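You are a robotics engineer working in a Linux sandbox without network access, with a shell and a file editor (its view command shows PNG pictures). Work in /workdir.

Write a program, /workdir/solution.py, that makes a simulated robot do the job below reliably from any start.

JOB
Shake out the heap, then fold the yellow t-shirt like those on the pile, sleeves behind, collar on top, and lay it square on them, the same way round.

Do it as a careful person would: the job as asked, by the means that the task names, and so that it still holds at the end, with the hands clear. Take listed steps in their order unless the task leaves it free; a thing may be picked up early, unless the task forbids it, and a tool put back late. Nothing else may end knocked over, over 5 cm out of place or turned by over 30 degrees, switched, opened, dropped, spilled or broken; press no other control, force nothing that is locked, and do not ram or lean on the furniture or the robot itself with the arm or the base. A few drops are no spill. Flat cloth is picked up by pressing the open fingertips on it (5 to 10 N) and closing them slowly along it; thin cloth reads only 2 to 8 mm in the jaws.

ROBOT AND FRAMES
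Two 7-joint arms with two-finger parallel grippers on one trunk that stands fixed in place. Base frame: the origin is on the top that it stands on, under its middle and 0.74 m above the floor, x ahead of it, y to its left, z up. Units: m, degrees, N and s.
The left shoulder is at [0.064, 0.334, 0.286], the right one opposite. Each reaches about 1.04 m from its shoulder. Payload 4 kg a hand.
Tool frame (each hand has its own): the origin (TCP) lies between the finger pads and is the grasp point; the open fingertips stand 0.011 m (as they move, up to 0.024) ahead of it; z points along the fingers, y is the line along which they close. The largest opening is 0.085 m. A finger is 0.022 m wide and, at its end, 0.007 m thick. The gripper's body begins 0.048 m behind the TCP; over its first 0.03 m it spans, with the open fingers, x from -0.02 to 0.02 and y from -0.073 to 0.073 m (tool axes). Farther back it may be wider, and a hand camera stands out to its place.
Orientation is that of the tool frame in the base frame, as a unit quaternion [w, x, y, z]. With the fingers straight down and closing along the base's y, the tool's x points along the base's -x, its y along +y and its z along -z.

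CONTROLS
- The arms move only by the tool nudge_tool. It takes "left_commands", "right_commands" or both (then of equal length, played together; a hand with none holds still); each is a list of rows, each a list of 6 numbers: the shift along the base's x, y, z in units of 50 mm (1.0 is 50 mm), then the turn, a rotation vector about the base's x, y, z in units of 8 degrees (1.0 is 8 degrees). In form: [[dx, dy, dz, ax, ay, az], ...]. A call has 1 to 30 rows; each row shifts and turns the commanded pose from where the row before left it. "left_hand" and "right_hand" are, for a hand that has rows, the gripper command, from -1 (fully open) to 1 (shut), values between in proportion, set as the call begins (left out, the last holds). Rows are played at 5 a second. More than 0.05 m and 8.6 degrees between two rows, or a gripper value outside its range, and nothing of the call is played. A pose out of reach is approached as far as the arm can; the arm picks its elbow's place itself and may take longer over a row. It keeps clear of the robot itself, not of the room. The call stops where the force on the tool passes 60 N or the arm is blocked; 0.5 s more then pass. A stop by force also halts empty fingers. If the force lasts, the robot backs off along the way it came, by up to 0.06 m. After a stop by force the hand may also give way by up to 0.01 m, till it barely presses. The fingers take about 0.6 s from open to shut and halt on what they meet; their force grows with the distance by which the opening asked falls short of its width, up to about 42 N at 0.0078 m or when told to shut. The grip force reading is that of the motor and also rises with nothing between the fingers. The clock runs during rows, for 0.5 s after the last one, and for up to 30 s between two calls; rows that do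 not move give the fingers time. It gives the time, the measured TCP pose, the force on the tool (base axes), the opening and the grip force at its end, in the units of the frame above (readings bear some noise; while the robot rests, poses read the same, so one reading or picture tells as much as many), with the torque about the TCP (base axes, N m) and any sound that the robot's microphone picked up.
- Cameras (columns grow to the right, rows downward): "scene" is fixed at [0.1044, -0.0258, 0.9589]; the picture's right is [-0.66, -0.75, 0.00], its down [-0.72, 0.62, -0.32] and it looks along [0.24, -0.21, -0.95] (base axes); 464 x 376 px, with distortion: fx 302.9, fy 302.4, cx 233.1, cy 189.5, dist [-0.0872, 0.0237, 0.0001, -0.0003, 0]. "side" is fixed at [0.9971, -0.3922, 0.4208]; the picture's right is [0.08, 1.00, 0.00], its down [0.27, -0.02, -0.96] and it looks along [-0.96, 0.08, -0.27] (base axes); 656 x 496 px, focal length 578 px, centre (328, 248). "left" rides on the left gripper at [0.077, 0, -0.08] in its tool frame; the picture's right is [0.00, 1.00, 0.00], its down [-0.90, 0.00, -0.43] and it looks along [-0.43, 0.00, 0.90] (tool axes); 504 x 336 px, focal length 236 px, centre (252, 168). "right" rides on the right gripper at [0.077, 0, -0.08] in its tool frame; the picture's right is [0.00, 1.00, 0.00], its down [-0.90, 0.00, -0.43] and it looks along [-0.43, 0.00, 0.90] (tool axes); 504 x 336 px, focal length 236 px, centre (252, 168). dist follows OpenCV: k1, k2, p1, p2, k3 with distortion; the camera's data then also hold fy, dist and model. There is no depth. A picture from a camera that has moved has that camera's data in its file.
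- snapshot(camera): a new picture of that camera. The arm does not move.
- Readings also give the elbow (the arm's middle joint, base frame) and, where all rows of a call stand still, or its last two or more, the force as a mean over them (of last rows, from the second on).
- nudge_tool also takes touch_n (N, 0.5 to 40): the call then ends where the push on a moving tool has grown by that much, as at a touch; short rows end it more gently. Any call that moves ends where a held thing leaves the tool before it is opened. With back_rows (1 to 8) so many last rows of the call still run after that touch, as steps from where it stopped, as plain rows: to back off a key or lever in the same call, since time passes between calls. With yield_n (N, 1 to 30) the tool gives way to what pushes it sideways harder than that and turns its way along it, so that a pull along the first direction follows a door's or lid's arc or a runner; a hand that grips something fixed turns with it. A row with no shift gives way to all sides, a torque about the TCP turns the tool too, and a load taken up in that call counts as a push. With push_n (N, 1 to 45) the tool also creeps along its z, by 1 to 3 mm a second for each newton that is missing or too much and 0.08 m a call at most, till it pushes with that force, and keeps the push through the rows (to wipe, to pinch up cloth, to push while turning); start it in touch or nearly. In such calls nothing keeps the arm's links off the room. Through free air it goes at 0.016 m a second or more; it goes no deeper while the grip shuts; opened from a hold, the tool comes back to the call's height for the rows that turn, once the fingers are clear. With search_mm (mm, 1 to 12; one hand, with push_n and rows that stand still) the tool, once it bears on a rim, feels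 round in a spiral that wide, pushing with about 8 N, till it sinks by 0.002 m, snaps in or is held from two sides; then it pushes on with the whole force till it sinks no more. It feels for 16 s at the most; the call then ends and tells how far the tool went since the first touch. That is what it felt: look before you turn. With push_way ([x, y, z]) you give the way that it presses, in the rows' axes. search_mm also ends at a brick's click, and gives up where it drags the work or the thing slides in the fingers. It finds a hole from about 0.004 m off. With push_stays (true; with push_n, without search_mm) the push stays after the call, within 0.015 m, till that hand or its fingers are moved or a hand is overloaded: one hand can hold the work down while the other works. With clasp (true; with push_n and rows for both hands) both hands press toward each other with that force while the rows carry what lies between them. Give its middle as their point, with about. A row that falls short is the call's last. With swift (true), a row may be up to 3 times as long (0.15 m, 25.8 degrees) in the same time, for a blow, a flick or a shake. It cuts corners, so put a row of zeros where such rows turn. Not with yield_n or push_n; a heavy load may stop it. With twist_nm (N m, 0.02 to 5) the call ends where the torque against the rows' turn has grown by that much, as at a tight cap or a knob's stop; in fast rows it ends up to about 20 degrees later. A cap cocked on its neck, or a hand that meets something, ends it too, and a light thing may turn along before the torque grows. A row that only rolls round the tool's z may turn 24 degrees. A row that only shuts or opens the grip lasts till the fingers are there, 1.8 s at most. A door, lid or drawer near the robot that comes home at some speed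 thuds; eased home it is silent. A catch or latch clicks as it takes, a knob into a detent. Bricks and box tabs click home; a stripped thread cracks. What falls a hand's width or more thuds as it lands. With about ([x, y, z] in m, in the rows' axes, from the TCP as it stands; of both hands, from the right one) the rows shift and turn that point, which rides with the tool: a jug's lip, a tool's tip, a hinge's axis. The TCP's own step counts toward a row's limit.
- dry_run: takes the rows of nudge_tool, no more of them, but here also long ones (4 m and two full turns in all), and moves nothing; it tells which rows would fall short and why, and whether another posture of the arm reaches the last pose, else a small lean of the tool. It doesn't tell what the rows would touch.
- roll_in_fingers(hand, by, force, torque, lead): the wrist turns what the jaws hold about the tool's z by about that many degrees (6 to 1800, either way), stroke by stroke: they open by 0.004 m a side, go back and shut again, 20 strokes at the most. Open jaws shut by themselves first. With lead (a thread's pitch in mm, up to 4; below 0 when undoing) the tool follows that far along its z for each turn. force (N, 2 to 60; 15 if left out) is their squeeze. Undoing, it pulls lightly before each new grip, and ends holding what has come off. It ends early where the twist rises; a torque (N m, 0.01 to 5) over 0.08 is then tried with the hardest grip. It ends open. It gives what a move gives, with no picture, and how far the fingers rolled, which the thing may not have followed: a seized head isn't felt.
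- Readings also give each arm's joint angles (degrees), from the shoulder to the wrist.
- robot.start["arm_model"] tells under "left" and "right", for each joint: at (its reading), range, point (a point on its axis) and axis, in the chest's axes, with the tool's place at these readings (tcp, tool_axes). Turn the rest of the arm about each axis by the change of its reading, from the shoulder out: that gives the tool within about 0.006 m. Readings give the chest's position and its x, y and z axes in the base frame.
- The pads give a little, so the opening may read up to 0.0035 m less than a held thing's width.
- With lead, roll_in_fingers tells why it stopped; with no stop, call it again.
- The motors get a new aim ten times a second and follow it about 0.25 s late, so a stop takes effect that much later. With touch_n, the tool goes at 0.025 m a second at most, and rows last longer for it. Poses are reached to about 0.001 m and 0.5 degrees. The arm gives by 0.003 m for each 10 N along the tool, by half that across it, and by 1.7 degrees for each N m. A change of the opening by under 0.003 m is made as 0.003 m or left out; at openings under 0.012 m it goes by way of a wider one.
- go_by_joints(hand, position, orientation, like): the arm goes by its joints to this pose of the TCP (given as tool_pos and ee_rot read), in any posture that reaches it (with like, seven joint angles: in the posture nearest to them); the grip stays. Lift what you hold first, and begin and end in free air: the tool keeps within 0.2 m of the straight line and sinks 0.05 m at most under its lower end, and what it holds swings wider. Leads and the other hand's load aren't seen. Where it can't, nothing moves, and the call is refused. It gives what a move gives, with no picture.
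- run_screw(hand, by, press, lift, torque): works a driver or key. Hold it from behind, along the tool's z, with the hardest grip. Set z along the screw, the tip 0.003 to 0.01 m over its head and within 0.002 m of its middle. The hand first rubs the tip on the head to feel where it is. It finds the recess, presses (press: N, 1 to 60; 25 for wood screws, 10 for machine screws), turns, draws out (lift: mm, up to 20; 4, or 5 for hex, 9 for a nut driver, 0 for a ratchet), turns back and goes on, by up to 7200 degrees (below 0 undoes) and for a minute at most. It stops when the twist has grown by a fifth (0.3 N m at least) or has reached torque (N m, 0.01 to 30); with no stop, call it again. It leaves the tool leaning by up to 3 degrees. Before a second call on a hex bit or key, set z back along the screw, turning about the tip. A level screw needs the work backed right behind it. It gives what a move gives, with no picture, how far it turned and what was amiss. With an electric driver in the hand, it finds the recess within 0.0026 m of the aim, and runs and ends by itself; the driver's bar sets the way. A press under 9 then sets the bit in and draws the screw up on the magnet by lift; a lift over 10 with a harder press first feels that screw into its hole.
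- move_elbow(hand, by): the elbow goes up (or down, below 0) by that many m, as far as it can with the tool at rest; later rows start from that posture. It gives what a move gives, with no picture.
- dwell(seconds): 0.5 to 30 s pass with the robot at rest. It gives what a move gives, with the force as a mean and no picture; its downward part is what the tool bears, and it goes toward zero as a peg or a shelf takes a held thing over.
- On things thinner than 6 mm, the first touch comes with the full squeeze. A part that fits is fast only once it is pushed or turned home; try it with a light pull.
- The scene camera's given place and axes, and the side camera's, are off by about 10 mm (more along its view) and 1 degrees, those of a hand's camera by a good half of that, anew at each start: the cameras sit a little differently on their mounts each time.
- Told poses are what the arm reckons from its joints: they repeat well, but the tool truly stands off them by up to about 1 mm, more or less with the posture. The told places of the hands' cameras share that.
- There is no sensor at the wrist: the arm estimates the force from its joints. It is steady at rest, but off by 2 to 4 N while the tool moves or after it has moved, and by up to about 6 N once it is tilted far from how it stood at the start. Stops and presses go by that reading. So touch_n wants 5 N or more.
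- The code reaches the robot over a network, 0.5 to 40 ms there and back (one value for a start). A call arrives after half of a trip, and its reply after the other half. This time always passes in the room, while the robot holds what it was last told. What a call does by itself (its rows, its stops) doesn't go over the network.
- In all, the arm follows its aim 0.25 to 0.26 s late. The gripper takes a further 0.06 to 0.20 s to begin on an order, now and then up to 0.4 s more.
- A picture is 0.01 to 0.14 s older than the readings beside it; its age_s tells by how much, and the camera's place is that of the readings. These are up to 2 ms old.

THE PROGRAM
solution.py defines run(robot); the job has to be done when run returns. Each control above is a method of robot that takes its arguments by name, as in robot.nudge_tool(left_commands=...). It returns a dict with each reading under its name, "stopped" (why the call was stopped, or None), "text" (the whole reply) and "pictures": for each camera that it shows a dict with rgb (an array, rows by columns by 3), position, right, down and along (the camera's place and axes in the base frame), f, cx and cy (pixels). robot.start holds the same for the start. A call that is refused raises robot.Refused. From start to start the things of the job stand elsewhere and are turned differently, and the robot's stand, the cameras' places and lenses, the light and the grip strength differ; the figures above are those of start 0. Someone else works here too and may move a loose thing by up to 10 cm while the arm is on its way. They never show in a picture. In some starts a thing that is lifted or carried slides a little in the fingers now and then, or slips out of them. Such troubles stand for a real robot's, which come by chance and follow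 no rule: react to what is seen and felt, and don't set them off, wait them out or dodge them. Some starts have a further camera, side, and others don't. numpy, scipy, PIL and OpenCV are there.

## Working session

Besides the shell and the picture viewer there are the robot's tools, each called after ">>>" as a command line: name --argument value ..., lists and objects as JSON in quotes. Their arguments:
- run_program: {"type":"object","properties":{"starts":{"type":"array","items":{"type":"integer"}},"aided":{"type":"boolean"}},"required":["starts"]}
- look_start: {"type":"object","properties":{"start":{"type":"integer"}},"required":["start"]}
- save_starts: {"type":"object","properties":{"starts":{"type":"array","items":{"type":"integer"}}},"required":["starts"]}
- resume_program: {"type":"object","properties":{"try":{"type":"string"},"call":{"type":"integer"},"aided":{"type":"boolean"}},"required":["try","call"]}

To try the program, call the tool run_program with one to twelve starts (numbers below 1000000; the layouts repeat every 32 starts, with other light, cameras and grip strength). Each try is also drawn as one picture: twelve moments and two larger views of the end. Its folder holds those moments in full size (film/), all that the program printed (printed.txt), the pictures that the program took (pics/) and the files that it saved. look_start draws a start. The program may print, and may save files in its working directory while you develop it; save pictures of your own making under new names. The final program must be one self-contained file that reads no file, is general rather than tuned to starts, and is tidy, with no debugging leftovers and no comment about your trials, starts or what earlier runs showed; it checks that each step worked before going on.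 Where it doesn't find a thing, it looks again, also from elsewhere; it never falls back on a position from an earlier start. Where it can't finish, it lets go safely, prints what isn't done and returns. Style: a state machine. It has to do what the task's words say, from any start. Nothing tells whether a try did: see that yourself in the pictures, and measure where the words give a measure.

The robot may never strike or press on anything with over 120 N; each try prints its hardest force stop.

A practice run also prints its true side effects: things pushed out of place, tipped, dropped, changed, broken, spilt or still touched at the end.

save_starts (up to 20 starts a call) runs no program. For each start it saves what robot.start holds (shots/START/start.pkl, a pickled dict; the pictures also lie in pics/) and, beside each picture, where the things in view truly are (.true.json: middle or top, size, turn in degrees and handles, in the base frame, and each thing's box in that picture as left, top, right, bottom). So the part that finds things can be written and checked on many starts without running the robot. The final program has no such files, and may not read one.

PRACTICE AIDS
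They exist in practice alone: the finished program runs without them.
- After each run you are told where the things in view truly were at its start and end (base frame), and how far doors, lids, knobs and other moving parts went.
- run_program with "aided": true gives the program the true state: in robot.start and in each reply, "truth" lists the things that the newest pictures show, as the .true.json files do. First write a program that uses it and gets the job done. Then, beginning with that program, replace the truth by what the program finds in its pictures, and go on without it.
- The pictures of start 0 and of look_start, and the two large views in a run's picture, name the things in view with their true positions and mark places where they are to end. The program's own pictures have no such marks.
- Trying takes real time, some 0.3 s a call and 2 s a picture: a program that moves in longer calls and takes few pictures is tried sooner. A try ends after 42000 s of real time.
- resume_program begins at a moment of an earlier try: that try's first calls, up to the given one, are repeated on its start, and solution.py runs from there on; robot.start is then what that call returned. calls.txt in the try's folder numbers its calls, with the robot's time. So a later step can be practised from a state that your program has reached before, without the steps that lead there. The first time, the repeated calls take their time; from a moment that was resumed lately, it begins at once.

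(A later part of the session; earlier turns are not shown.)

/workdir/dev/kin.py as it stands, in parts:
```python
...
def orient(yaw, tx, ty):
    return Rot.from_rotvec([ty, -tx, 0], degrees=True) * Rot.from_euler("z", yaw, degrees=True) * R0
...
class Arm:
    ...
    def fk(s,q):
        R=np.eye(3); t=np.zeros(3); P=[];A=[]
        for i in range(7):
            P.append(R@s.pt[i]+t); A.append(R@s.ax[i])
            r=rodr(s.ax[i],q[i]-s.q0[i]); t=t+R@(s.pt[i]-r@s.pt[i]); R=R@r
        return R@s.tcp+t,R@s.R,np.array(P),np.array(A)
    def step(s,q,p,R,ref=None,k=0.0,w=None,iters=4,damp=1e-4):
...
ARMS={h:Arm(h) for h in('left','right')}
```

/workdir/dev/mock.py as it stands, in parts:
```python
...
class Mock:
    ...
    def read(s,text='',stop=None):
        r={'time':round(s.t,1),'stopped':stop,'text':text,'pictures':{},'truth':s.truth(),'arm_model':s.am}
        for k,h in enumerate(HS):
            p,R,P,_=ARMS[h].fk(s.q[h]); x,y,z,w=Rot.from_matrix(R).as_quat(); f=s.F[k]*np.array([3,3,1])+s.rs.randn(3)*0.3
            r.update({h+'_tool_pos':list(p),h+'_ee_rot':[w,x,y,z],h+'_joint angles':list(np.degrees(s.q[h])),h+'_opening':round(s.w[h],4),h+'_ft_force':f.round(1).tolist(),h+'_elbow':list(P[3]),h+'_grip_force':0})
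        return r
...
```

```bash
cd /workdir; cat dev/fitik.py | head -60; sed -n 1,45p runs/006_start2/log.txt | cut -c1-150; sed -n 1,75p runs/009_start2/log.txt | grep -v truth | cut -c1-150
```

```text
import sys,re,glob; sys.path.insert(0,'dev')
from kin import *
np.set_printoptions(precision=1,suppress=True,linewidth=200)
D=[]
for f in sorted(glob.glob('runs/005_*/printed.txt')):
    rows=[]
    for l in open(f):
        if l.startswith('      r ['):
            a=re.findall(r'\[([^\]]*)\]',l); rows.append((np.array(eval(a[0])),np.radians(eval(a[2]))))
    D.append((f,rows[1],rows[2])); D.append((f,rows[-4],rows[-3]))
    D.append((f,rows[-3],rows[-2]))
A=ARMS['right']
def run(a,b,via,**k):
    q=a[1].copy(); pts=[a[0]]+via+[b[0]]
    for u,v in zip(pts,pts[1:]):
        for t in np.linspace(0,1,16)[1:]:
            x=u+(v-u)*t; q=A.step(q,x[:3],orient(*x[3:]).as_matrix(),iters=2,**k)
    return q
for i,(f,a,b) in enumerate(D[:24]):
    via=[np.array([0.31,-0.15,0.2,0,0,0])] if i%3==2 else []
    print(f[9:17],np.degrees(a[1]),np.degrees(b[1]),np.degrees(run(a,b,via)-b[1]), np.round(np.linalg.norm(A.fk(b[1])[0]-b[0][:3])*1000,1))
1 move t 3.1 real 12 stop None
      l [0.419, 0.0, 0.3] [-70.0, -0.0, 0.0] 0.0853 [0.9, 1.6, -1.2] [54, 26, 19, 76, -8, 80, 35]
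      r [0.5, -0.518, 0.343] [-6.0, 18.0, 37.0] 0.0853 [1.8, 0.3, -3.8] [-81, 56, -90, 74, 20, 83, -1]
2 snap right heap
      truth [[0.337, -0.232, 0.002], [0.307, -0.188, 0.002], [0.315, -0.054, 0.001], [0.388, -0.178, 0.005]] [0.331, -0.13, 0.058] 0.16 0.119
3 move t 4.8 real 45 stop None
      l [0.326, -0.155, 0.074] [-70.0, 0.0, 0.0] 0.0853 [0.1, 2.6, -0.2] [69, 47, 13, 82, -12, 53, 18]
      r [0.5, -0.518, 0.342] [-6.0, 18.0, 37.0] 0.0853 [1.6, 0.9, -3.8] [-81, 56, -90, 74, 20, 83, -1]
4 move t 6.0 real 106 stop None
      l [0.326, -0.155, 0.075] [-70.0, 0.0, 0.0] 0.0424 [-0.3, 2.3, -1.0] [69, 46, 13, 82, -12, 53, 18]
      r [0.5, -0.518, 0.342] [-6.0, 18.0, 37.0] 0.0853 [1.6, 0.9, -3.8] [-81, 56, -90, 74, 20, 83, -1]
5 move t 11.6 real 365 stop None
      l [0.47, -0.28, 0.5] [-60.0, 21.0, -28.0] 0.0067 [0.8, 2.6, -2.3] [60, 43, 19, 16, -15, 86, 6]
      r [0.5, -0.518, 0.342] [-6.0, 18.0, 37.0] 0.0853 [1.5, 1.0, -3.6] [-81, 56, -90, 74, 20, 83, -1]
6 snap side hang0
      truth [[0.531, -0.355, 0.141], [0.501, -0.316, 0.165], [0.444, -0.269, 0.349], [0.548, -0.294, 0.263]] [0.474, -0.257, 0.434] 0.1 0.526
7 snap right hang
      truth [[0.531, -0.354, 0.141], [0.5, -0.316, 0.165], [0.444, -0.269, 0.349], [0.548, -0.294, 0.263]] [0.474, -0.257, 0.434] 0.11 0.526
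8 move t 14.6 real 492 stop None
      l [0.255, 0.009, 0.14] [-60.0, 11.0, -14.0] 0.0067 [2.9, 2.2, -0.5] [73, 14, 15, 132, -7, 17, 8]
      r [0.5, -0.518, 0.342] [-6.0, 18.0, 37.0] 0.0853 [1.5, 1.1, -3.7] [-81, 56, -90, 74, 20, 83, -1]
9 snap right tail
      truth [[0.441, -0.243, 0.014], [0.394, -0.181, 0.003], [0.24, 0.017, 0.001], [0.4, -0.101, 0.007]] [0.24, 0.058, 0.064] 0.24 0.165
tip [ 0.43451282 -0.23502564] [-0.73353135  0.67965562]
10 move t 15.7 real 534 stop None
      l [0.242, 0.024, 0.049] [-60.0, -0.0, 0.0] 0.0067 [1.7, 1.0, -0.7] [68, 32, 12, 123, -14, 26, 15]
      r [0.5, -0.518, 0.342] [-6.0, 18.0, 37.0] 0.0853 [1.3, 0.9, -3.7] [-81, 56, -90, 74, 20, 83, -1]
11 move t 17.1 real 578 stop None
      l [0.242, 0.023, 0.051] [-60.0, -0.0, 0.0] 0.0504 [1.9, 1.8, 0.3] [68, 32, 12, 123, -14, 27, 15]
      r [0.5, -0.518, 0.342] [-6.0, 18.0, 37.0] 0.0853 [1.3, 1.0, -3.7] [-81, 56, -90, 74, 20, 83, -1]
12 move t 18.0 real 606 stop None
      l [0.242, 0.025, 0.18] [-60.0, -0.0, -0.0] 0.0504 [0.4, 0.7, -0.2] [70, 16, 13, 114, -5, 50, 6]
      r [0.5, -0.518, 0.342] [-6.0, 18.0, 37.0] 0.0853 [1.3, 0.9, -3.6] [-81, 56, -90, 74, 20, 83, -1]
13 snap right tail
      truth [[0.441, -0.242, 0.014], [0.393, -0.179, 0.003], [0.242, 0.017, 0.001], [0.402, -0.097, 0.008]] [0.244, 0.085, 0.002] 0.29 0.073
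tip [ 0.43525   -0.2340625] [-0.72240504  0.69147014]
14 move t 20.5 real 634 stop None
      l [0.422, -0.222, 0.033] [-60.0, -0.0, 0.0] 0.0504 [1.4, 0.2, -0.8] [61, 63, 11, 52, -11, 66, 9]
      r [0.5, -0.518, 0.342] [-6.0, 18.0, 37.0] 0.0853 [1.0, 1.1, -3.7] [-81, 56, -90, 74, 19, 83, -1]
15 grip t 21.6 real 669 stop None
      l [0.423, -0.222, 0.024] [-60.0, -0.0, 0.0] 0.0504 [0.3, 2.7, 0.7] [60, 64, 11, 52, -11, 65, 9]
      r [0.5, -0.518, 0.342] [-6.0, 18.0, 37.0] 0.0853 [1.0, 1.1, -3.6] [-81, 56, -90, 74, 19, 83, -1]
16 grip t 24.9 real 838 stop None
      l [0.422, -0.225, 0.026] [-61.0, -0.0, -0.0] 0.0048 [-1.1, 0.1, 7.3] [60, 64, 10, 52, -11, 65, 9]
      r [0.5, -0.518, 0.342] [-6.0, 18.0, 37.0] 0.0853 [1.0, 1.2, -3.6] [-81, 56, -90, 74, 19, 83, -1]
STAGE 0
1 move t 60.2 real 109 stop None
      l [0.243, 0.087, 0.082] [-10.0, -20.0, 1.0] 0.0027 [2.3, -4.7, 0.0] [52, 32, 16, 118, -26, 50, -8]
      r [0.24, -0.407, 0.079] [10.0, -20.0, -1.0] 0.0048 [1.9, 2.8, -1.2] [-56, 42, -60, 132, 44, 57, -28]
2 snap side tips
3 grip t 61.8 real 159 stop None
      l [0.242, 0.087, 0.082] [-10.0, -20.0, 1.0] 0.0296 [3.0, -0.2, 0.2] [52, 32, 16, 119, -26, 50, -8]
      r [0.241, -0.407, 0.079] [10.0, -20.0, -1.0] 0.0296 [1.4, -1.8, -1.1] [-56, 43, -60, 132, 44, 57, -28]
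4 clear t 63.1 real 173 stop None
      l [0.262, 0.088, 0.2] [-10.0, -20.0, 1.0] 0.0296 [2.0, 0.1, -1.1] [53, 21, 19, 107, -18, 72, -16]
      r [0.26, -0.408, 0.2] [10.0, -20.0, -1.0] 0.0296 [0.0, -1.4, -1.7] [-68, 30, -76, 119, 27, 77, -13]
STAGE 1
5 snap side tips
6 hover t 65.8 real 183 stop None
      l [0.499, 0.014, 0.084] [133.0, -0.0, 0.0] 0.0367 [0.0, 1.9, 0.0] [70, 63, 72, 85, -61, 77, -125]
      r [0.485, -0.312, 0.083] [-138.0, -0.0, 0.0] 0.0357 [0.1, 0.2, -0.8] [29, 38, 40, 109, -34, 46, -109]
7 elbow t 68.7 real 190 stop None
      l [0.499, 0.015, 0.084] [132.0, -0.0, 0.0] 0.0367 [2.1, 3.5, -1.4] [40, 44, 9, 84, -8, 52, -162]
      r [0.485, -0.312, 0.083] [-138.0, -0.0, 0.0] 0.0357 [0.0, 0.3, -0.7] [29, 38, 40, 109, -34, 46, -108]
8 elbow t 70.0 real 194 stop None
      l [0.499, 0.015, 0.084] [132.0, -0.0, 0.0] 0.0367 [2.0, 3.4, -1.7] [41, 44, 9, 84, -8, 53, -162]
      r [0.485, -0.312, 0.083] [-138.0, -0.0, 0.0] 0.0357 [1.4, -1.4, -1.7] [17, 34, 22, 109, -19, 41, -122]
9 snap left hover
10 snap right hover
11 approach t 71.2 real 209 stop None
      l [0.5, 0.015, 0.027] [132.0, 0.0, 0.0] 0.0367 [0.3, 1.2, 0.0] [40, 49, 8, 86, -9, 45, -161]
      r [0.484, -0.312, 0.027] [-137.0, -0.0, -0.0] 0.0357 [0.2, -1.1, -0.1] [15, 41, 19, 111, -23, 32, -119]
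12 press t 72.5 real 239 stop None
      l [0.5, 0.002, 0.023] [132.0, 0.0, -0.0] 0.0353 [-1.6, 1.0, 2.5] [41, 50, 8, 85, -10, 45, -162]
      r [0.485, -0.3, 0.024] [-137.0, -0.0, -0.0] 0.0363 [-1.0, -2.1, 4.8] [17, 41, 19, 111, -23, 32, -120]
13 grip t 74.6 real 297 stop None
      l [0.499, 0.0, 0.026] [132.0, 0.0, -1.0] 0.0036 [-0.9, 1.7, 7.0] [41, 50, 8, 85, -10, 45, -162]
      r [0.485, -0.298, 0.026] [-137.0, 0.0, 0.0] 0.0023 [0.3, -1.3, 6.4] [17, 41, 18, 111, -23, 32, -120]
14 snap left pinched
15 snap right pinched
16 move t 76.5 real 361 stop None
      l [0.514, 0.006, 0.515] [84.0, 35.0, -3.0] 0.0032 [-1.0, 0.2, -1.3] [53, 15, 8, 61, 21, 77, -130]
      r [0.482, -0.303, 0.516] [-96.0, 35.0, -4.0] 0.0023 [2.4, 0.7, -2.8] [34, -9, 18, 86, 16, 70, -112]
17 snap side hemhold
18 move t 80.7 real 493 stop None
      l [0.189, 0.034, 0.038] [39.0, -33.0, 3.0] 0.0032 [2.3, -1.2, 0.9] [31, 48, -22, 109, -8, 50, -83]
      r [0.158, -0.264, 0.039] [-51.0, -33.0, 4.0] 0.0023 [1.0, -1.8, -0.6] [11, 39, 1, 140, -17, 34, -44]
19 snap side draped
20 snap left draped
21 grip t 82.6 real 545 stop None
      l [0.189, 0.034, 0.038] [39.0, -33.0, 3.0] 0.0239 [2.2, -1.2, 0.9] [31, 48, -22, 109, -8, 50, -83]
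      r [0.157, -0.264, 0.039] [-51.0, -33.0, 4.0] 0.0244 [1.6, -1.0, -0.3] [11, 39, 1, 140, -17, 34, -44]
22 clear t 83.5 real 565 stop None
      l [0.163, 0.066, 0.04] [39.0, -36.0, 4.0] 0.0239 [3.9, -2.1, -0.2] [28, 48, -24, 115, -8, 47, -81]
      r [0.133, -0.284, 0.042] [-51.0, -34.0, 4.0] 0.0244 [0.9, -1.6, -1.2] [8, 40, 2, 144, -15, 32, -41]
STAGE 2
23 move t 87.2 real 594 stop None
      l [0.36, 0.3, 0.3] [0.0, 0.0, 0.0] 0.0239 [-0.2, 0.4, -1.6] [-14, 1, -20, 107, 0, 72, -6]
      r [0.3, -0.119, 0.5] [-0.0, 11.0, -0.0] 0.0853 [-0.6, -0.8, -1.0] [32, -2, -16, 74, 8, 101, -46]
24 snap right flat
25 snap side flat
edges [ 0.133 -0.104] -5.7 len 0.448 [[-0.171, 0.166], [-0.177, 0.174], [-0.175, 0.178], [-0.178, 0.176], [-0.176, 0.176], [-0.177, 0.174], [-0.178, 0
left 0.17122390340206242 0.23985999705724642 0.37664811251075386
26 hover t 90.2 real 605 stop None
      l [0.185, 0.06, 0.083] [-6.0, -15.0, 1.0] 0.0359 [2.4, -1.2, -0.8] [30, 32, -32, 123, 7, 39, -59]
      r [0.532, 0.091, 0.085] [-6.0, 0.0, -0.0] 0.0363 [0.7, 0.5, -2.4] [38, 56, -8, 59, 8, 66, -52]
27 snap left hover
28 snap right hover
```

```bash
cd /workdir; cat > dev/fitik2.py <<'E'
import sys,re,glob; sys.path.insert(0,'/workdir/dev')
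from kin import *
np.set_printoptions(precision=0,suppress=True,linewidth=200)
def load(f):
    L=open(f).read().split('\n'); out=[]
    for i,l in enumerate(L):
        if l.startswith('      l ['):
            d={'tag':L[i-1].split()[1],'n':int(L[i-1].split()[0]),'t':float(L[i-1].split()[3])}
            for h,x in(('left',l),('right',L[i+1])):
                a=re.findall(r'\[([^\]]*)\]',x); d[h]=(np.r_[eval(a[0]),eval(a[1])],np.radians(eval(a[3])))
            out.append(d)
    return out
def swivel(h,q):
    P=ARMS[h].fk(q)[2]; s=np.r_[P[0][:2],0.286]; n=P[5]-s; n/=np.linalg.norm(n); e=P[3]-s; e-=n*(e@n); u=np.array([0,0,1.])-n*n[2]
    return np.degrees(np.arctan2(np.cross(u,e)@n,u@e))
def run(h,a,b,via=[],**k):
    q=a[1].copy(); pts=[a[0]]+via+[b[0]]
    for u,v in zip(pts,pts[1:]):
        n=int(max(np.linalg.norm((v-u)[:3])/0.03,np.linalg.norm((v-u)[3:])/8))+2
        for t in np.linspace(0,1,n)[1:]:
            x=u+(v-u)*t; q=ARMS[h].step(q,x[:3],orient(*x[3:]).as_matrix(),iters=2,**k)
    return q
if __name__=='__main__':
  for f in ['runs/009_start2/log.txt','runs/006_start2/log.txt']:
    R=load(f)
    for a,b in zip(R,R[1:]):
        if b['tag']=='elbow': continue
        for h in('left','right'):
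            d=b[h][0]-a[h][0]
            if np.linalg.norm(d[:3])<0.05 and np.linalg.norm(d[3:])<10: continue
            q=run(h,a[h],b[h])
            print(b['n'],b['tag'],h[0],(d*[100,100,100,1,1,1]).round(),'sw %.0f -> %.0f model %.0f'%(swivel(h,a[h][1]),swivel(h,b[h][1]),swivel(h,q)),np.degrees(b[h][1]),np.degrees(q-b[h][1]))
E
python3 dev/fitik2.py
```

```text
4 clear l [ 2.  0. 12.  0.  0.  0.] sw 7 -> 6 model 7 [ 53.  21.  19. 107. -18.  72. -16.] [ 1. -1.  1.  1.  0. -0.  1.]
4 clear r [ 2. -0. 12.  0.  0.  0.] sw 38 -> 35 model 35 [-68.  30. -76. 119.  27.  77. -13.] [-0. -0.  0.  0. -0. -0.  0.]
6 hover l [ 24.  -7. -12. 143.  20.  -1.] sw 6 -> 59 model 39 [  70.   63.   72.   85.  -61.   77. -125.] [ -7. -10. -20.   0.  17. -13. -10.]
6 hover r [  22.   10.  -12. -148.   20.    1.] sw 35 -> -23 model 12 [  29.   38.   40.  109.  -34.   46. -109.] [-40.  -3. -59.  -1.  51.  -6. -47.]
11 approach l [ 0.  0. -6.  0.  0.  0.] sw 5 -> 5 model 5 [  40.   49.    8.   86.   -9.   45. -161.] [0. 0. 0. 0. 0. 0. 0.]
11 approach r [-0.  0. -6.  1.  0. -0.] sw -11 -> -11 model -11 [  15.   41.   19.  111.  -23.   32. -119.] [-0. -1. -1.  0.  0. -0.  1.]
16 move l [  2.   1.  49. -48.  35.  -2.] sw 5 -> 1 model 2 [  53.   15.    8.   61.   21.   77. -130.] [ 1. -0.  1.  0. -0.  0.  0.]
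16 move r [-0. -1. 49. 41. 35. -4.] sw -11 -> 7 model 8 [  34.   -9.   18.   86.   16.   70. -112.] [ 3. -0.  2.  0.  1. -0. -1.]
18 move l [-32.   3. -48. -45. -68.   6.] sw 1 -> -17 model -11 [ 31.  48. -22. 109.  -8.  50. -83.] [ 6. -2.  8.  1. -8.  1.  8.]
18 move r [-32.   4. -48.  45. -68.   8.] sw 7 -> 1 model -9 [ 11.  39.   1. 140. -17.  34. -44.] [ 10.   1.  14.   0. -11.   4.  15.]
23 move l [ 20.  23.  26. -39.  36.  -4.] sw -19 -> -1 model -1 [-14.   1. -20. 107.   0.  72.  -6.] [-3.  0. -2.  0.  0. -0.  0.]
23 move r [17. 16. 46. 51. 45. -4.] sw -0 -> 0 model -0 [ 32.  -2. -16.  74.   8. 101. -46.] [-1. -1. -1.  0. -0. -0.  0.]
26 hover l [-18. -24. -22.  -6. -15.   1.] sw -1 -> -18 model -18 [ 30.  32. -32. 123.   7.  39. -59.] [-1.  0. -1.  0.  0. -1.  0.]
26 hover r [ 23.  21. -42.  -6. -11.   0.] sw 0 -> 9 model 12 [ 38.  56.  -8.  59.   8.  66. -52.] [-2.  0. -4. -0.  3.  0. -2.]
29 approach l [ 0.  0. -5.  0.  0.  0.] sw -18 -> -18 model -18 [ 34.  40. -27. 125.  10.  29. -61.] [-1. -0. -0.  0.  1. -1.  0.]
29 approach r [ 0.  0. -6.  0. -0.  0.] sw 9 -> 9 model 9 [ 38.  60.  -8.  61.   8.  60. -52.] [ 0.  0. -0.  0.  0. -1. -0.]
34 move l [-1. -9.  1.  0.  3. 35.] sw -18 -> -14 model -16 [ 65.  60. -14.  78.  10.  82. -76.] [-2.  0. -3.  0.  1. -0. -0.]
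34 move r [ -3. -23.   0.   1.   3.  35.] sw 9 -> 35 model 37 [-25.  57. -42. 109.  -1.  19.  -4.] [-1.  1. -2. -0.  4.  0. -3.]
38 clear l [-0. -3. 11.  0.  1.  0.] sw -14 -> -14 model -14 [ 66.  53. -15.  68.   8.  97. -76.] [ 0.  0. -0.  1.  0.  0.  0.]
38 clear r [-0. -3. 11. -1.  1.  0.] sw 36 -> 34 model 34 [-34.  44. -50. 107.  -4.  33.  -7.] [ 0. -0.  1.  0. -1.  0.  1.]
39 move l [ 19.  37.  16.   6.  11. -36.] sw -14 -> -1 model -1 [ 12.   0.   7. 108.   0.  72.  -6.] [-3.  0. -3. -0. -0. -0.  1.]
39 move r [-20.   5.  36.   6.   7. -35.] sw 34 -> -15 model -15 [-38.  -7. -72.  73.  -1. 100. -35.] [ 2. -0.  1.  0.  0. -0.  0.]
43 hover r [ 18. -24. -42.  -7. -11.   0.] sw -15 -> 25 model 25 [-30.  39. -39. 109.  34.  45. -35.] [ 0. -0.  0.  0.  0. -1. -0.]
46 approach r [ 0.  0. -6.  0. -0.  0.] sw 3 -> 3 model 3 [ -6.  39.  -3. 112.   4.  29.  -7.] [ 0.  0. -0. -0.  0. -0. -0.]
50 move r [  2.  20.   1.   0.  -5. -34.] sw 3 -> -11 model -12 [ 44.  57.  15.  78.  14.  70. -49.] [ 1.  1.  1. -0. -2. -0.  2.]
53 clear r [ 1.  3. 10.  0.  1. -1.] sw -11 -> -10 model -10 [ 46.  52.  15.  69.  14.  85. -46.] [ 0. -1. -0. -0.  0. -0.  0.]
54 move r [-20.   1.  36.   7.  15.  35.] sw -10 -> 2 model 2 [ 58.  -3.   8.  75.   9. 100. -48.] [-1. -0. -1.  0. -0.  1.  1.]
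57 hover r [-15. -12. -42.  -7. -38.   3.] sw 2 -> -11 model -9 [ 38.  27.  26. 143. -30.  43.   8.] [-3. -1. -4.  0.  2. -0. -2.]
59 approach r [ 0.  0. -5.  0.  0.  0.] sw -11 -> -10 model -10 [ 31.  38.  18. 145. -42.  32.  20.] [ 1.  0.  0. -0.  0. -0.  0.]
63 move r [  1.   6.   0.   0.  -4. -36.] sw -9 -> 33 model -22 [ 25.  59. -38. 115.  24.  64. -88.] [ 46.  -5.  67.   1. -47.   0.  58.]
66 clear r [ 0.  3. 11.  0.  0.  1.] sw 33 -> 33 model 33 [ 23.  47. -46. 109.  14.  79. -86.] [-0. -0.  0.  0.  0. -0.  0.]
67 move r [13.  2. 36.  7. 42. 31.] sw 33 -> -3 model -6 [ -8.  -2. -52.  73.   6. 101. -43.] [-4. -1. -3.  1. -1. -1.  1.]
71 hover l [-23. -33. -21. -95.  -2. -18.] sw -1 -> -7 model -8 [ 61.  24. -15. 136.  -5.   4.  25.] [-2. -0. -2. -0.  4.  0. -3.]
71 hover r [-18.  -7. -41. -95. -12. -18.] sw -5 -> -53 model -41 [ -55.  -48.  -96.  141.  -42.   57. -102.] [ -3.   9. -11.  -0.   7.  -8. -12.]
75 approach l [ 0. -0. -5.  1.  1.  0.] sw -7 -> -8 model -8 [ 63.  34. -13. 138.  -4.  -9.  26.] [ 2. -0.  1.  0. -1.  0. -1.]
75 approach r [ 0. -0. -5. -1. -1.  0.] sw -2 -> -6 model -2 [-102.  -32. -167.  145.   -2.   21. -158.] [ -6.  -0.  -7.  -0.   8.  -0. -10.]
80 move l [21. -2. 10.  0.  0. 13.] sw -8 -> -8 model -8 [ 43.  32. -13.  99.   5.  46.  38.] [-0.  0.  1.  0. -2. -0.  1.]
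80 move r [21. -2. 10.  1.  0. 13.] sw -11 -> -16 model -11 [-125.  -20. -140.  126.  -12.   42. -101.] [-10.   2. -12.  -0.   6.  -1.  -7.]
83 move l [ 19.  -2.  -7.   0. -14.   6.] sw -8 -> -15 model -14 [ 32.  67. -13.  41.   3.  85.  56.] [ 0.  0.  1. -0. -0. -0. -1.]
83 move r [ 19.  -2.  -7.   0. -14.   6.] sw -16 -> -29 model -22 [-153.  -53. -144.   83.  -31.   70.  -78.] [-4.  2. -8. -0.  6. -2. -4.]
86 clear l [ 3. -0. 11.  0. 15. -1.] sw -14 -> -11 model -10 [ 35.  53. -10.  49.   8.  78.  52.] [-0.  0.  1.  0. -0. -0. -0.]
86 clear r [ 3. -0. 11. -1. 15. -1.] sw -29 -> -28 model -28 [-146.  -39. -138.   87.  -28.   65.  -80.] [-0.  0.  1.  0.  0. -0. -0.]
87 move l [-20.  37.  14.  94.   0.  -0.] sw -11 -> -1 model -1 [ 17.   0.  12. 108.   0.  72.  -6.] [ 1.  0.  1. -0. -0. -0.  0.]
87 move r [-15.  12.  19.  95.  11.  -0.] sw -28 -> -8 model -8 [-122.   -8. -153.   91.    3.   73.  -32.] [-1.  1. -0. -0. -1.  0.  1.]
91 hover l [ -2. -36. -20.  89.  -0.  -8.] sw -1 -> 25 model 3 [  79.   39.   42.  105.  -45.   47. -102.] [-22.  -5. -34.  -1.  29. -10. -25.]
91 hover r [ -6. -12. -26. -91. -11.   8.] sw -8 -> -25 model -15 [-131.  -28. -126.  133.  -50.   41.  -47.] [-13.   5. -19.   0.  10.  -7. -12.]
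96 approach l [ 0. -0. -6.  1.  0.  0.] sw 4 -> 3 model 3 [  56.   40.    7.  106.  -19.   29. -124.] [-0.  0. -0. -0. -1. -0. -0.]
96 approach r [ 0. -0. -6.  1. -0.  0.] sw -5 -> -5 model -3 [-165.  -30. -170.  136.  -45.   18.  -54.] [-4.  0. -5.  1.  4. -2. -3.]
101 move l [ 9.  1. 31.  0. -2.  0.] sw 3 -> 6 model 6 [  51.   28.   14.   65.  -13.   84. -128.] [ 0. -0.  0. -0. -1. -0.  0.]
101 move r [ 9. -0. 31. -1. -0.  0.] sw -4 -> -14 model -10 [-139.  -12. -136.   91.  -16.   82.  -86.] [-10.   2. -13.   0.   3.  -1.  -3.]
103 move l [-18.  47.  -2. -18. -25.   8.] sw 6 -> 2 model 2 [ 10.   4.  26. 106.   5.  96. -56.] [ 5.  0.  5. -0. -0. -0. -0.]
103 move r [-23.  48.  -2. -17. -21.   8.] sw -14 -> -25 model -20 [-103.  -38. -146.   59.  -47.   91. -156.] [-3.  1. -8.  1.  6. -4. -2.]
106 move l [ 22.  -7. -24.   0.   5.  -2.] sw 2 -> 12 model 12 [ 10.  46.  19.  89. -14.  69. -58.] [-0. -1.  0.  1. -0. -0.  0.]
106 move r [ 23.  -7. -24.   0.   5.  -2.] sw -25 -> -32 model -29 [-123.  -60. -144.   62.  -53.   78. -125.] [-1.  1. -3.  1.  3. -2. -1.]
110 clear l [ 4. -1. 10.  0.  9. -3.] sw 12 -> 11 model 10 [ 10.  34.  20.  86. -14.  75. -59.] [-0.  0. -0. -1. -1.  0.  0.]
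110 clear r [ 4. -1. 10.  0. 10. -3.] sw -32 -> -36 model -36 [-120.  -53. -138.   56.  -45.   83. -132.] [-0.  0.  0.  0. -1. -0.  0.]
111 move l [-19.  -3.  18. -72.  23.   5.] sw 11 -> -4 model -4 [ 20. -16.   6. 111.   5.  75. -16.] [-0.  0. -0. -0. -1. -1.  1.]
111 move r [  4. -37.   7.  78.   7. -11.] sw -36 -> -19 model -21 [-143.  -26. -144.   87.  -16.   71.  -29.] [ 2. -1.  2.  0. -1.  1.  1.]
3 move l [ -9. -16. -23.   0.   0.   0.] sw 8 -> 8 model 9 [ 69.  47.  13.  82. -12.  53.  18.] [ 0. -0.  2. -0. -1.  0.  1.]
5 move l [ 14. -13.  42.  10.  21. -28.] sw 8 -> 10 model 11 [ 60.  43.  19.  16. -15.  86.   6.] [ 0. -0.  0.  1.  0. -0.  0.]
8 move l [-21.  29. -36.   0. -10.  14.] sw 10 -> 3 model 4 [ 73.  14.  15. 132.  -7.  17.   8.] [ 2.  0.  3. -0. -0.  0. -1.]
10 move l [ -1.   2.  -9.   0. -11.  14.] sw 3 -> 5 model 4 [ 68.  32.  12. 123. -14.  26.  15.] [-2. -0. -2.  0.  2. -0. -2.]
12 move l [ 0.  0. 13.  0.  0. -0.] sw 5 -> 3 model 5 [ 70.  16.  13. 114.  -5.  50.   6.] [ 4. -0.  5.  1. -1.  0.  2.]
14 move l [ 18. -25. -15.   0.   0.   0.] sw 3 -> 8 model 8 [ 61.  63.  11.  52. -11.  66.   9.] [-0.  0.  1.  0. -0. -1.  0.]
17 move l [  5.  -5.  64.   2.  36. -47.] sw 7 -> 6 model 8 [62. 28. 13. 31. -5. 62.  5.] [ 1.  1.  3. -2. -3.  2.  0.]
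20 move l [-22.  28. -36.  -1. -18.  23.] sw 6 -> -4 model -3 [ 74. -10.  10. 122.  12.  38. -12.] [-1.  1. -2.  0. -1. -0.  1.]
22 move l [ -1.   2. -26.   0. -18.  24.] sw -4 -> 3 model 3 [ 64.  32.   7. 123.  -9.  26.  10.] [ 1. -0.  2.  0. -1. -0.  2.]
24 move l [ 0.  0. 13.  0.  0. -0.] sw 3 -> 3 model 2 [ 70.  16.  13. 114.  -5.  50.   6.] [-2. -0. -2.  0.  1.  1. -1.]
26 move l [ 15. -16. -15.   0.   0.   0.] sw 3 -> 7 model 7 [ 60.  52.  11.  77. -11.  52.  13.] [ 0.  0.  0.  1. -0. -1.  1.]
29 move l [  8. -14.  64.   0.  36. -48.] sw 7 -> 7 model 8 [62. 28. 14. 31. -6. 62.  6.] [ 1. -0.  3.  1. -3. -1.  1.]
32 move l [-22.  29. -35.   0. -18.  24.] sw 7 -> -4 model -3 [ 76. -10.  11. 123.  12.  38. -13.] [-3.  0. -2. -1. -1.  0.  2.]
34 move r [-17.  31. -31.  36. -18. -37.] sw 72 -> 30 model 29 [-10.  41. -47. 133.  63.  32. -58.] [ 1. -0.  1.  0. -0. -0.  0.]
37 move l [30.  7. 14. 40. 12. 24.] sw -4 -> 9 model 10 [ 57.  15.  30.  72.   8.  69. -11.] [ 1.  0.  1.  0. -1. -0. -0.]
37 move r [ 22. -17.  42. -10.  30.  -0.] sw 30 -> 36 model 36 [-71.  22. -91.  83.  32.  68.   1.] [ 0.  0.  0.  0. -0.  0.  0.]
46 move l [  3.  -0. -36.   0.   0.   0.] sw 6 -> 9 model 11 [ 39.  36.  18. 114.  16.   4. -22.] [  1.   0.   3.  -0. -19.  -0.  19.]
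46 move r [  3.   0. -36.   0.   0.   0.] sw 37 -> 37 model 19 [-43.  47. -53. 119. 102.  29. -64.] [ 14. -10.  23.   1.   5. -16. -11.]
```

```bash
cd /workdir; ls; ls dev; wc -l dev/*.py; cat dev/base.py
```

```text
dev
mock
pics
runs
shots
solution.py
start0
view
base.py
clear.py
cloth.py
exp1.py
exp2.py
exp3.py
exp4.py
exp5.py
exp6.py
exp7.py
fitik.py
fitik2.py
jit.py
kin.py
kmock.py
mf.py
mock.py
montage.py
ort.py
piles.pkl
piles_all.pkl
render.py
show.py
t1.py
t2.py
  116 dev/base.py
   24 dev/clear.py
  267 dev/cloth.py
   16 dev/exp1.py
   18 dev/exp2.py
   52 dev/exp3.py
   91 dev/exp4.py
   92 dev/exp5.py
  122 dev/exp6.py
  139 dev/exp7.py
   21 dev/fitik.py
   32 dev/fitik2.py
  136 dev/jit.py
   38 dev/kin.py
   35 dev/kmock.py
    6 dev/mf.py
  179 dev/mock.py
   12 dev/montage.py
   21 dev/ort.py
   39 dev/render.py
   11 dev/show.py
   28 dev/t1.py
   35 dev/t2.py
 1530 total
import time, pickle
import numpy as np
import cv2
from scipy import ndimage
from scipy.spatial.transform import Rotation as Rot

SIDES = ("left", "right")
R0 = Rot.from_quat([1, 0, 0, 0])
BASE = {"left": np.array([0.06, 0.33]), "right": np.array([0.06, -0.33])}
LOGF = open('log.txt','w')
def say(*a):
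    print(*a,file=LOGF,flush=True)

def orient(yaw, tx, ty):
    return Rot.from_rotvec([ty, -tx, 0], degrees=True) * Rot.from_euler("z", yaw, degrees=True) * R0

def angles(R, near):
    z=R.apply([0,0,1]); a=np.degrees(np.arccos(np.clip(-z[2],-1,1)))
    t=z[:2]/max(np.linalg.norm(z[:2]),1e-9)*a
    x=(Rot.from_rotvec([t[1],-t[0],0],degrees=True).inv()*R).apply([1,0,0]); yaw=np.degrees(np.arctan2(x[1],x[0]))
    return np.r_[near+(yaw-near+180)%360-180,t]

def P(x, y, z, yaw=0.0, tx=0.0, ty=0.0):
    return np.array([x, y, z, yaw, tx, ty], float)

def view_pose(eye, target, yaw=0.0):
    eye=np.array(eye,float); a=np.array(target,float)-eye; a/=np.linalg.norm(a)
    d=-np.array([np.cos(np.radians(yaw)),np.sin(np.radians(yaw)),0]); d-=a*(d@a); d/=np.linalg.norm(d)
    C=np.array([[0,1,0],[-0.9035,0,-0.4286],[-0.4286,0,0.9035]]).T
    R=Rot.from_matrix(np.array([np.cross(d,a),d,a]).T@C.T)
    return np.r_[eye-R.apply([0.077,0,-0.08]),angles(R,yaw)]

def yellow(rgb):
    f=cv2.GaussianBlur(rgb.astype(np.float32),(0,0),0.6)+6
    y=np.log(f[...,1]/f[...,2]); r=np.log(f[...,0]/f[...,1])
    m=(y-1.5*np.abs(r-0.15)>0.5)|((f[...,1]>225)&(y>0.15)&(y>3.5*r)&(r>-0.05))
    return m

RES=0.002; X0,Y0=-0.1,-0.65; NX,NY=425,650
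def ortho(pic,img,z=0.004):
    x,y=np.meshgrid(X0+RES*np.arange(NX),Y0+RES*np.arange(NY),indexing='ij')
    d=np.stack([x,y,np.full_like(x,z)],-1)-pic['position']
    w=np.maximum(d@pic['along'],1e-3)
    return cv2.remap(img,(pic['cx']+pic['f']*(d@pic['right'])/w).astype(np.float32),(pic['cy']+pic['f']*(d@pic['down'])/w).astype(np.float32),cv2.INTER_LINEAR)

def shirt_map(pic,z=0.004):
    m=ortho(pic,yellow(pic['rgb']).astype(np.float32),z)>0.5
    m=ndimage.binary_opening(m,iterations=2)
    l,n=ndimage.label(m)
    if n==0: return m
    return ndimage.binary_fill_holes(l==1+np.argmax(np.bincount(l.ravel())[1:]))

def pts_of(m):
    return np.argwhere(m)*RES+[X0,Y0]

def G(w): return float(np.clip(1-2*w/0.085,-1,1))

class Bot:
    def __init__(s, robot):
        s.robot=robot; s.last=robot.start; s.log=[]; s.n=0; s.t0=time.time(); s.truth=None
    def pos(s,h): return np.array(s.last[h+"_tool_pos"],float)
    def rot(s,h):
        w,x,y,z=s.last[h+"_ee_rot"]; return Rot.from_quat([x,y,z,w])
    def pose(s,h):
        d=s.pos(h)[:2]-BASE[h]; az=np.degrees(np.arctan2(d[1],d[0]))
        return np.r_[s.pos(h),angles(s.rot(h),az+s.last[h+'_joint angles'][6]*(1 if h=='right' else -1))]
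    def note(s,r,tag=''):
        if 'left_tool_pos' in r: s.last=r
        s.n+=1
        say(s.n,tag,'t',r.get('time'),'real %.0f'%(time.time()-s.t0),'stop',r.get('stopped'))
        for h in SIDES: say('     ',h[0],np.round(s.pose(h)[:3],3).tolist(),np.round(s.pose(h)[3:]).tolist(),r.get(h+'_opening'),r.get(h+'_ft_force'),[round(v) for v in r.get(h+'_joint angles')])
        for l in r['text'].split('\n'):
            if not l.startswith(('time','left','right','chest')): say('      #',l)
        return r
    def nudge(s,tag='',**k):
        return s.note(s.robot.nudge_tool(**k),tag)
    def play(s,paths,tag='',**k):
        n=len(next(iter(paths.values()))); rows={}
        for h,path in paths.items():
            p,R=s.pos(h),s.rot(h); out=[]
            for q in path:
                Q=orient(*q[3:]); out.append([float(v) for v in np.r_[(q[:3]-p)/0.05,(Q*R.inv()).as_rotvec(degrees=True)/8]]); p,R=q[:3],Q
            rows[h]=out
        for i in range(0,n,30):
            r=s.nudge(tag,**{h+"_commands":v[i:i+30] for h,v in rows.items()},**k)
            if r['stopped']: break
        return r
    def move(s,left=None,right=None,step=0.09,turn=20,lg=None,rg=None,minrows=1,tag='move',**k):
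        goals={h:np.atleast_2d(g) for h,g in (("left",left),("right",right)) if g is not None}
        cur={h:s.pose(h) for h in goals}; paths={h:[] for h in goals}
        if 'touch_n' in k or 'push_n' in k: step,turn=min(step,0.045),8
        elif step>0.049 or turn>8: k['swift']=True
        for j in range(max(len(g) for g in goals.values())):
            n=minrows; to={h:g[min(j,len(g)-1)] for h,g in goals.items()}
            for h in goals:
                d=to[h]-cur[h]; n=max(n,int(np.ceil(max(np.linalg.norm(d[:3])/step,np.linalg.norm(d[3:])/turn))))
            for h in goals:
                paths[h]+=[cur[h]+(to[h]-cur[h])*(i+1)/n for i in range(n)]; cur[h]=to[h]
        if lg is not None: k['left_hand']=lg
        if rg is not None: k['right_hand']=rg
        return s.play(paths,tag,**k)
    def grip(s,h,g,n=1,**k):
        hs=SIDES if h=='both' else (h,)
        for x in hs: k[x+"_commands"]=[[0]*6]*n; k[x+"_hand"]=g
        return s.nudge('grip',**k)
    def snap(s,c,tag=''):
        r=s.robot.snapshot(camera=c)
        s.n+=1
        say(s.n,'snap',c,tag)
        for t in r.get('truth') or []:
            if 'yellow t' in t['name']: s.truth=t; say('      truth',t['own_corners'],t['neck'],t['lies_open'],t['top_z'])
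        s.log.append((tag,c,r['pictures'][c],r.get('truth'),{k:v for k,v in s.last.items() if k not in('pictures','text')}))
        s.save()
        return r['pictures'][c]
    def save(s):
        pickle.dump(s.log,open('log.pkl','wb'))
```

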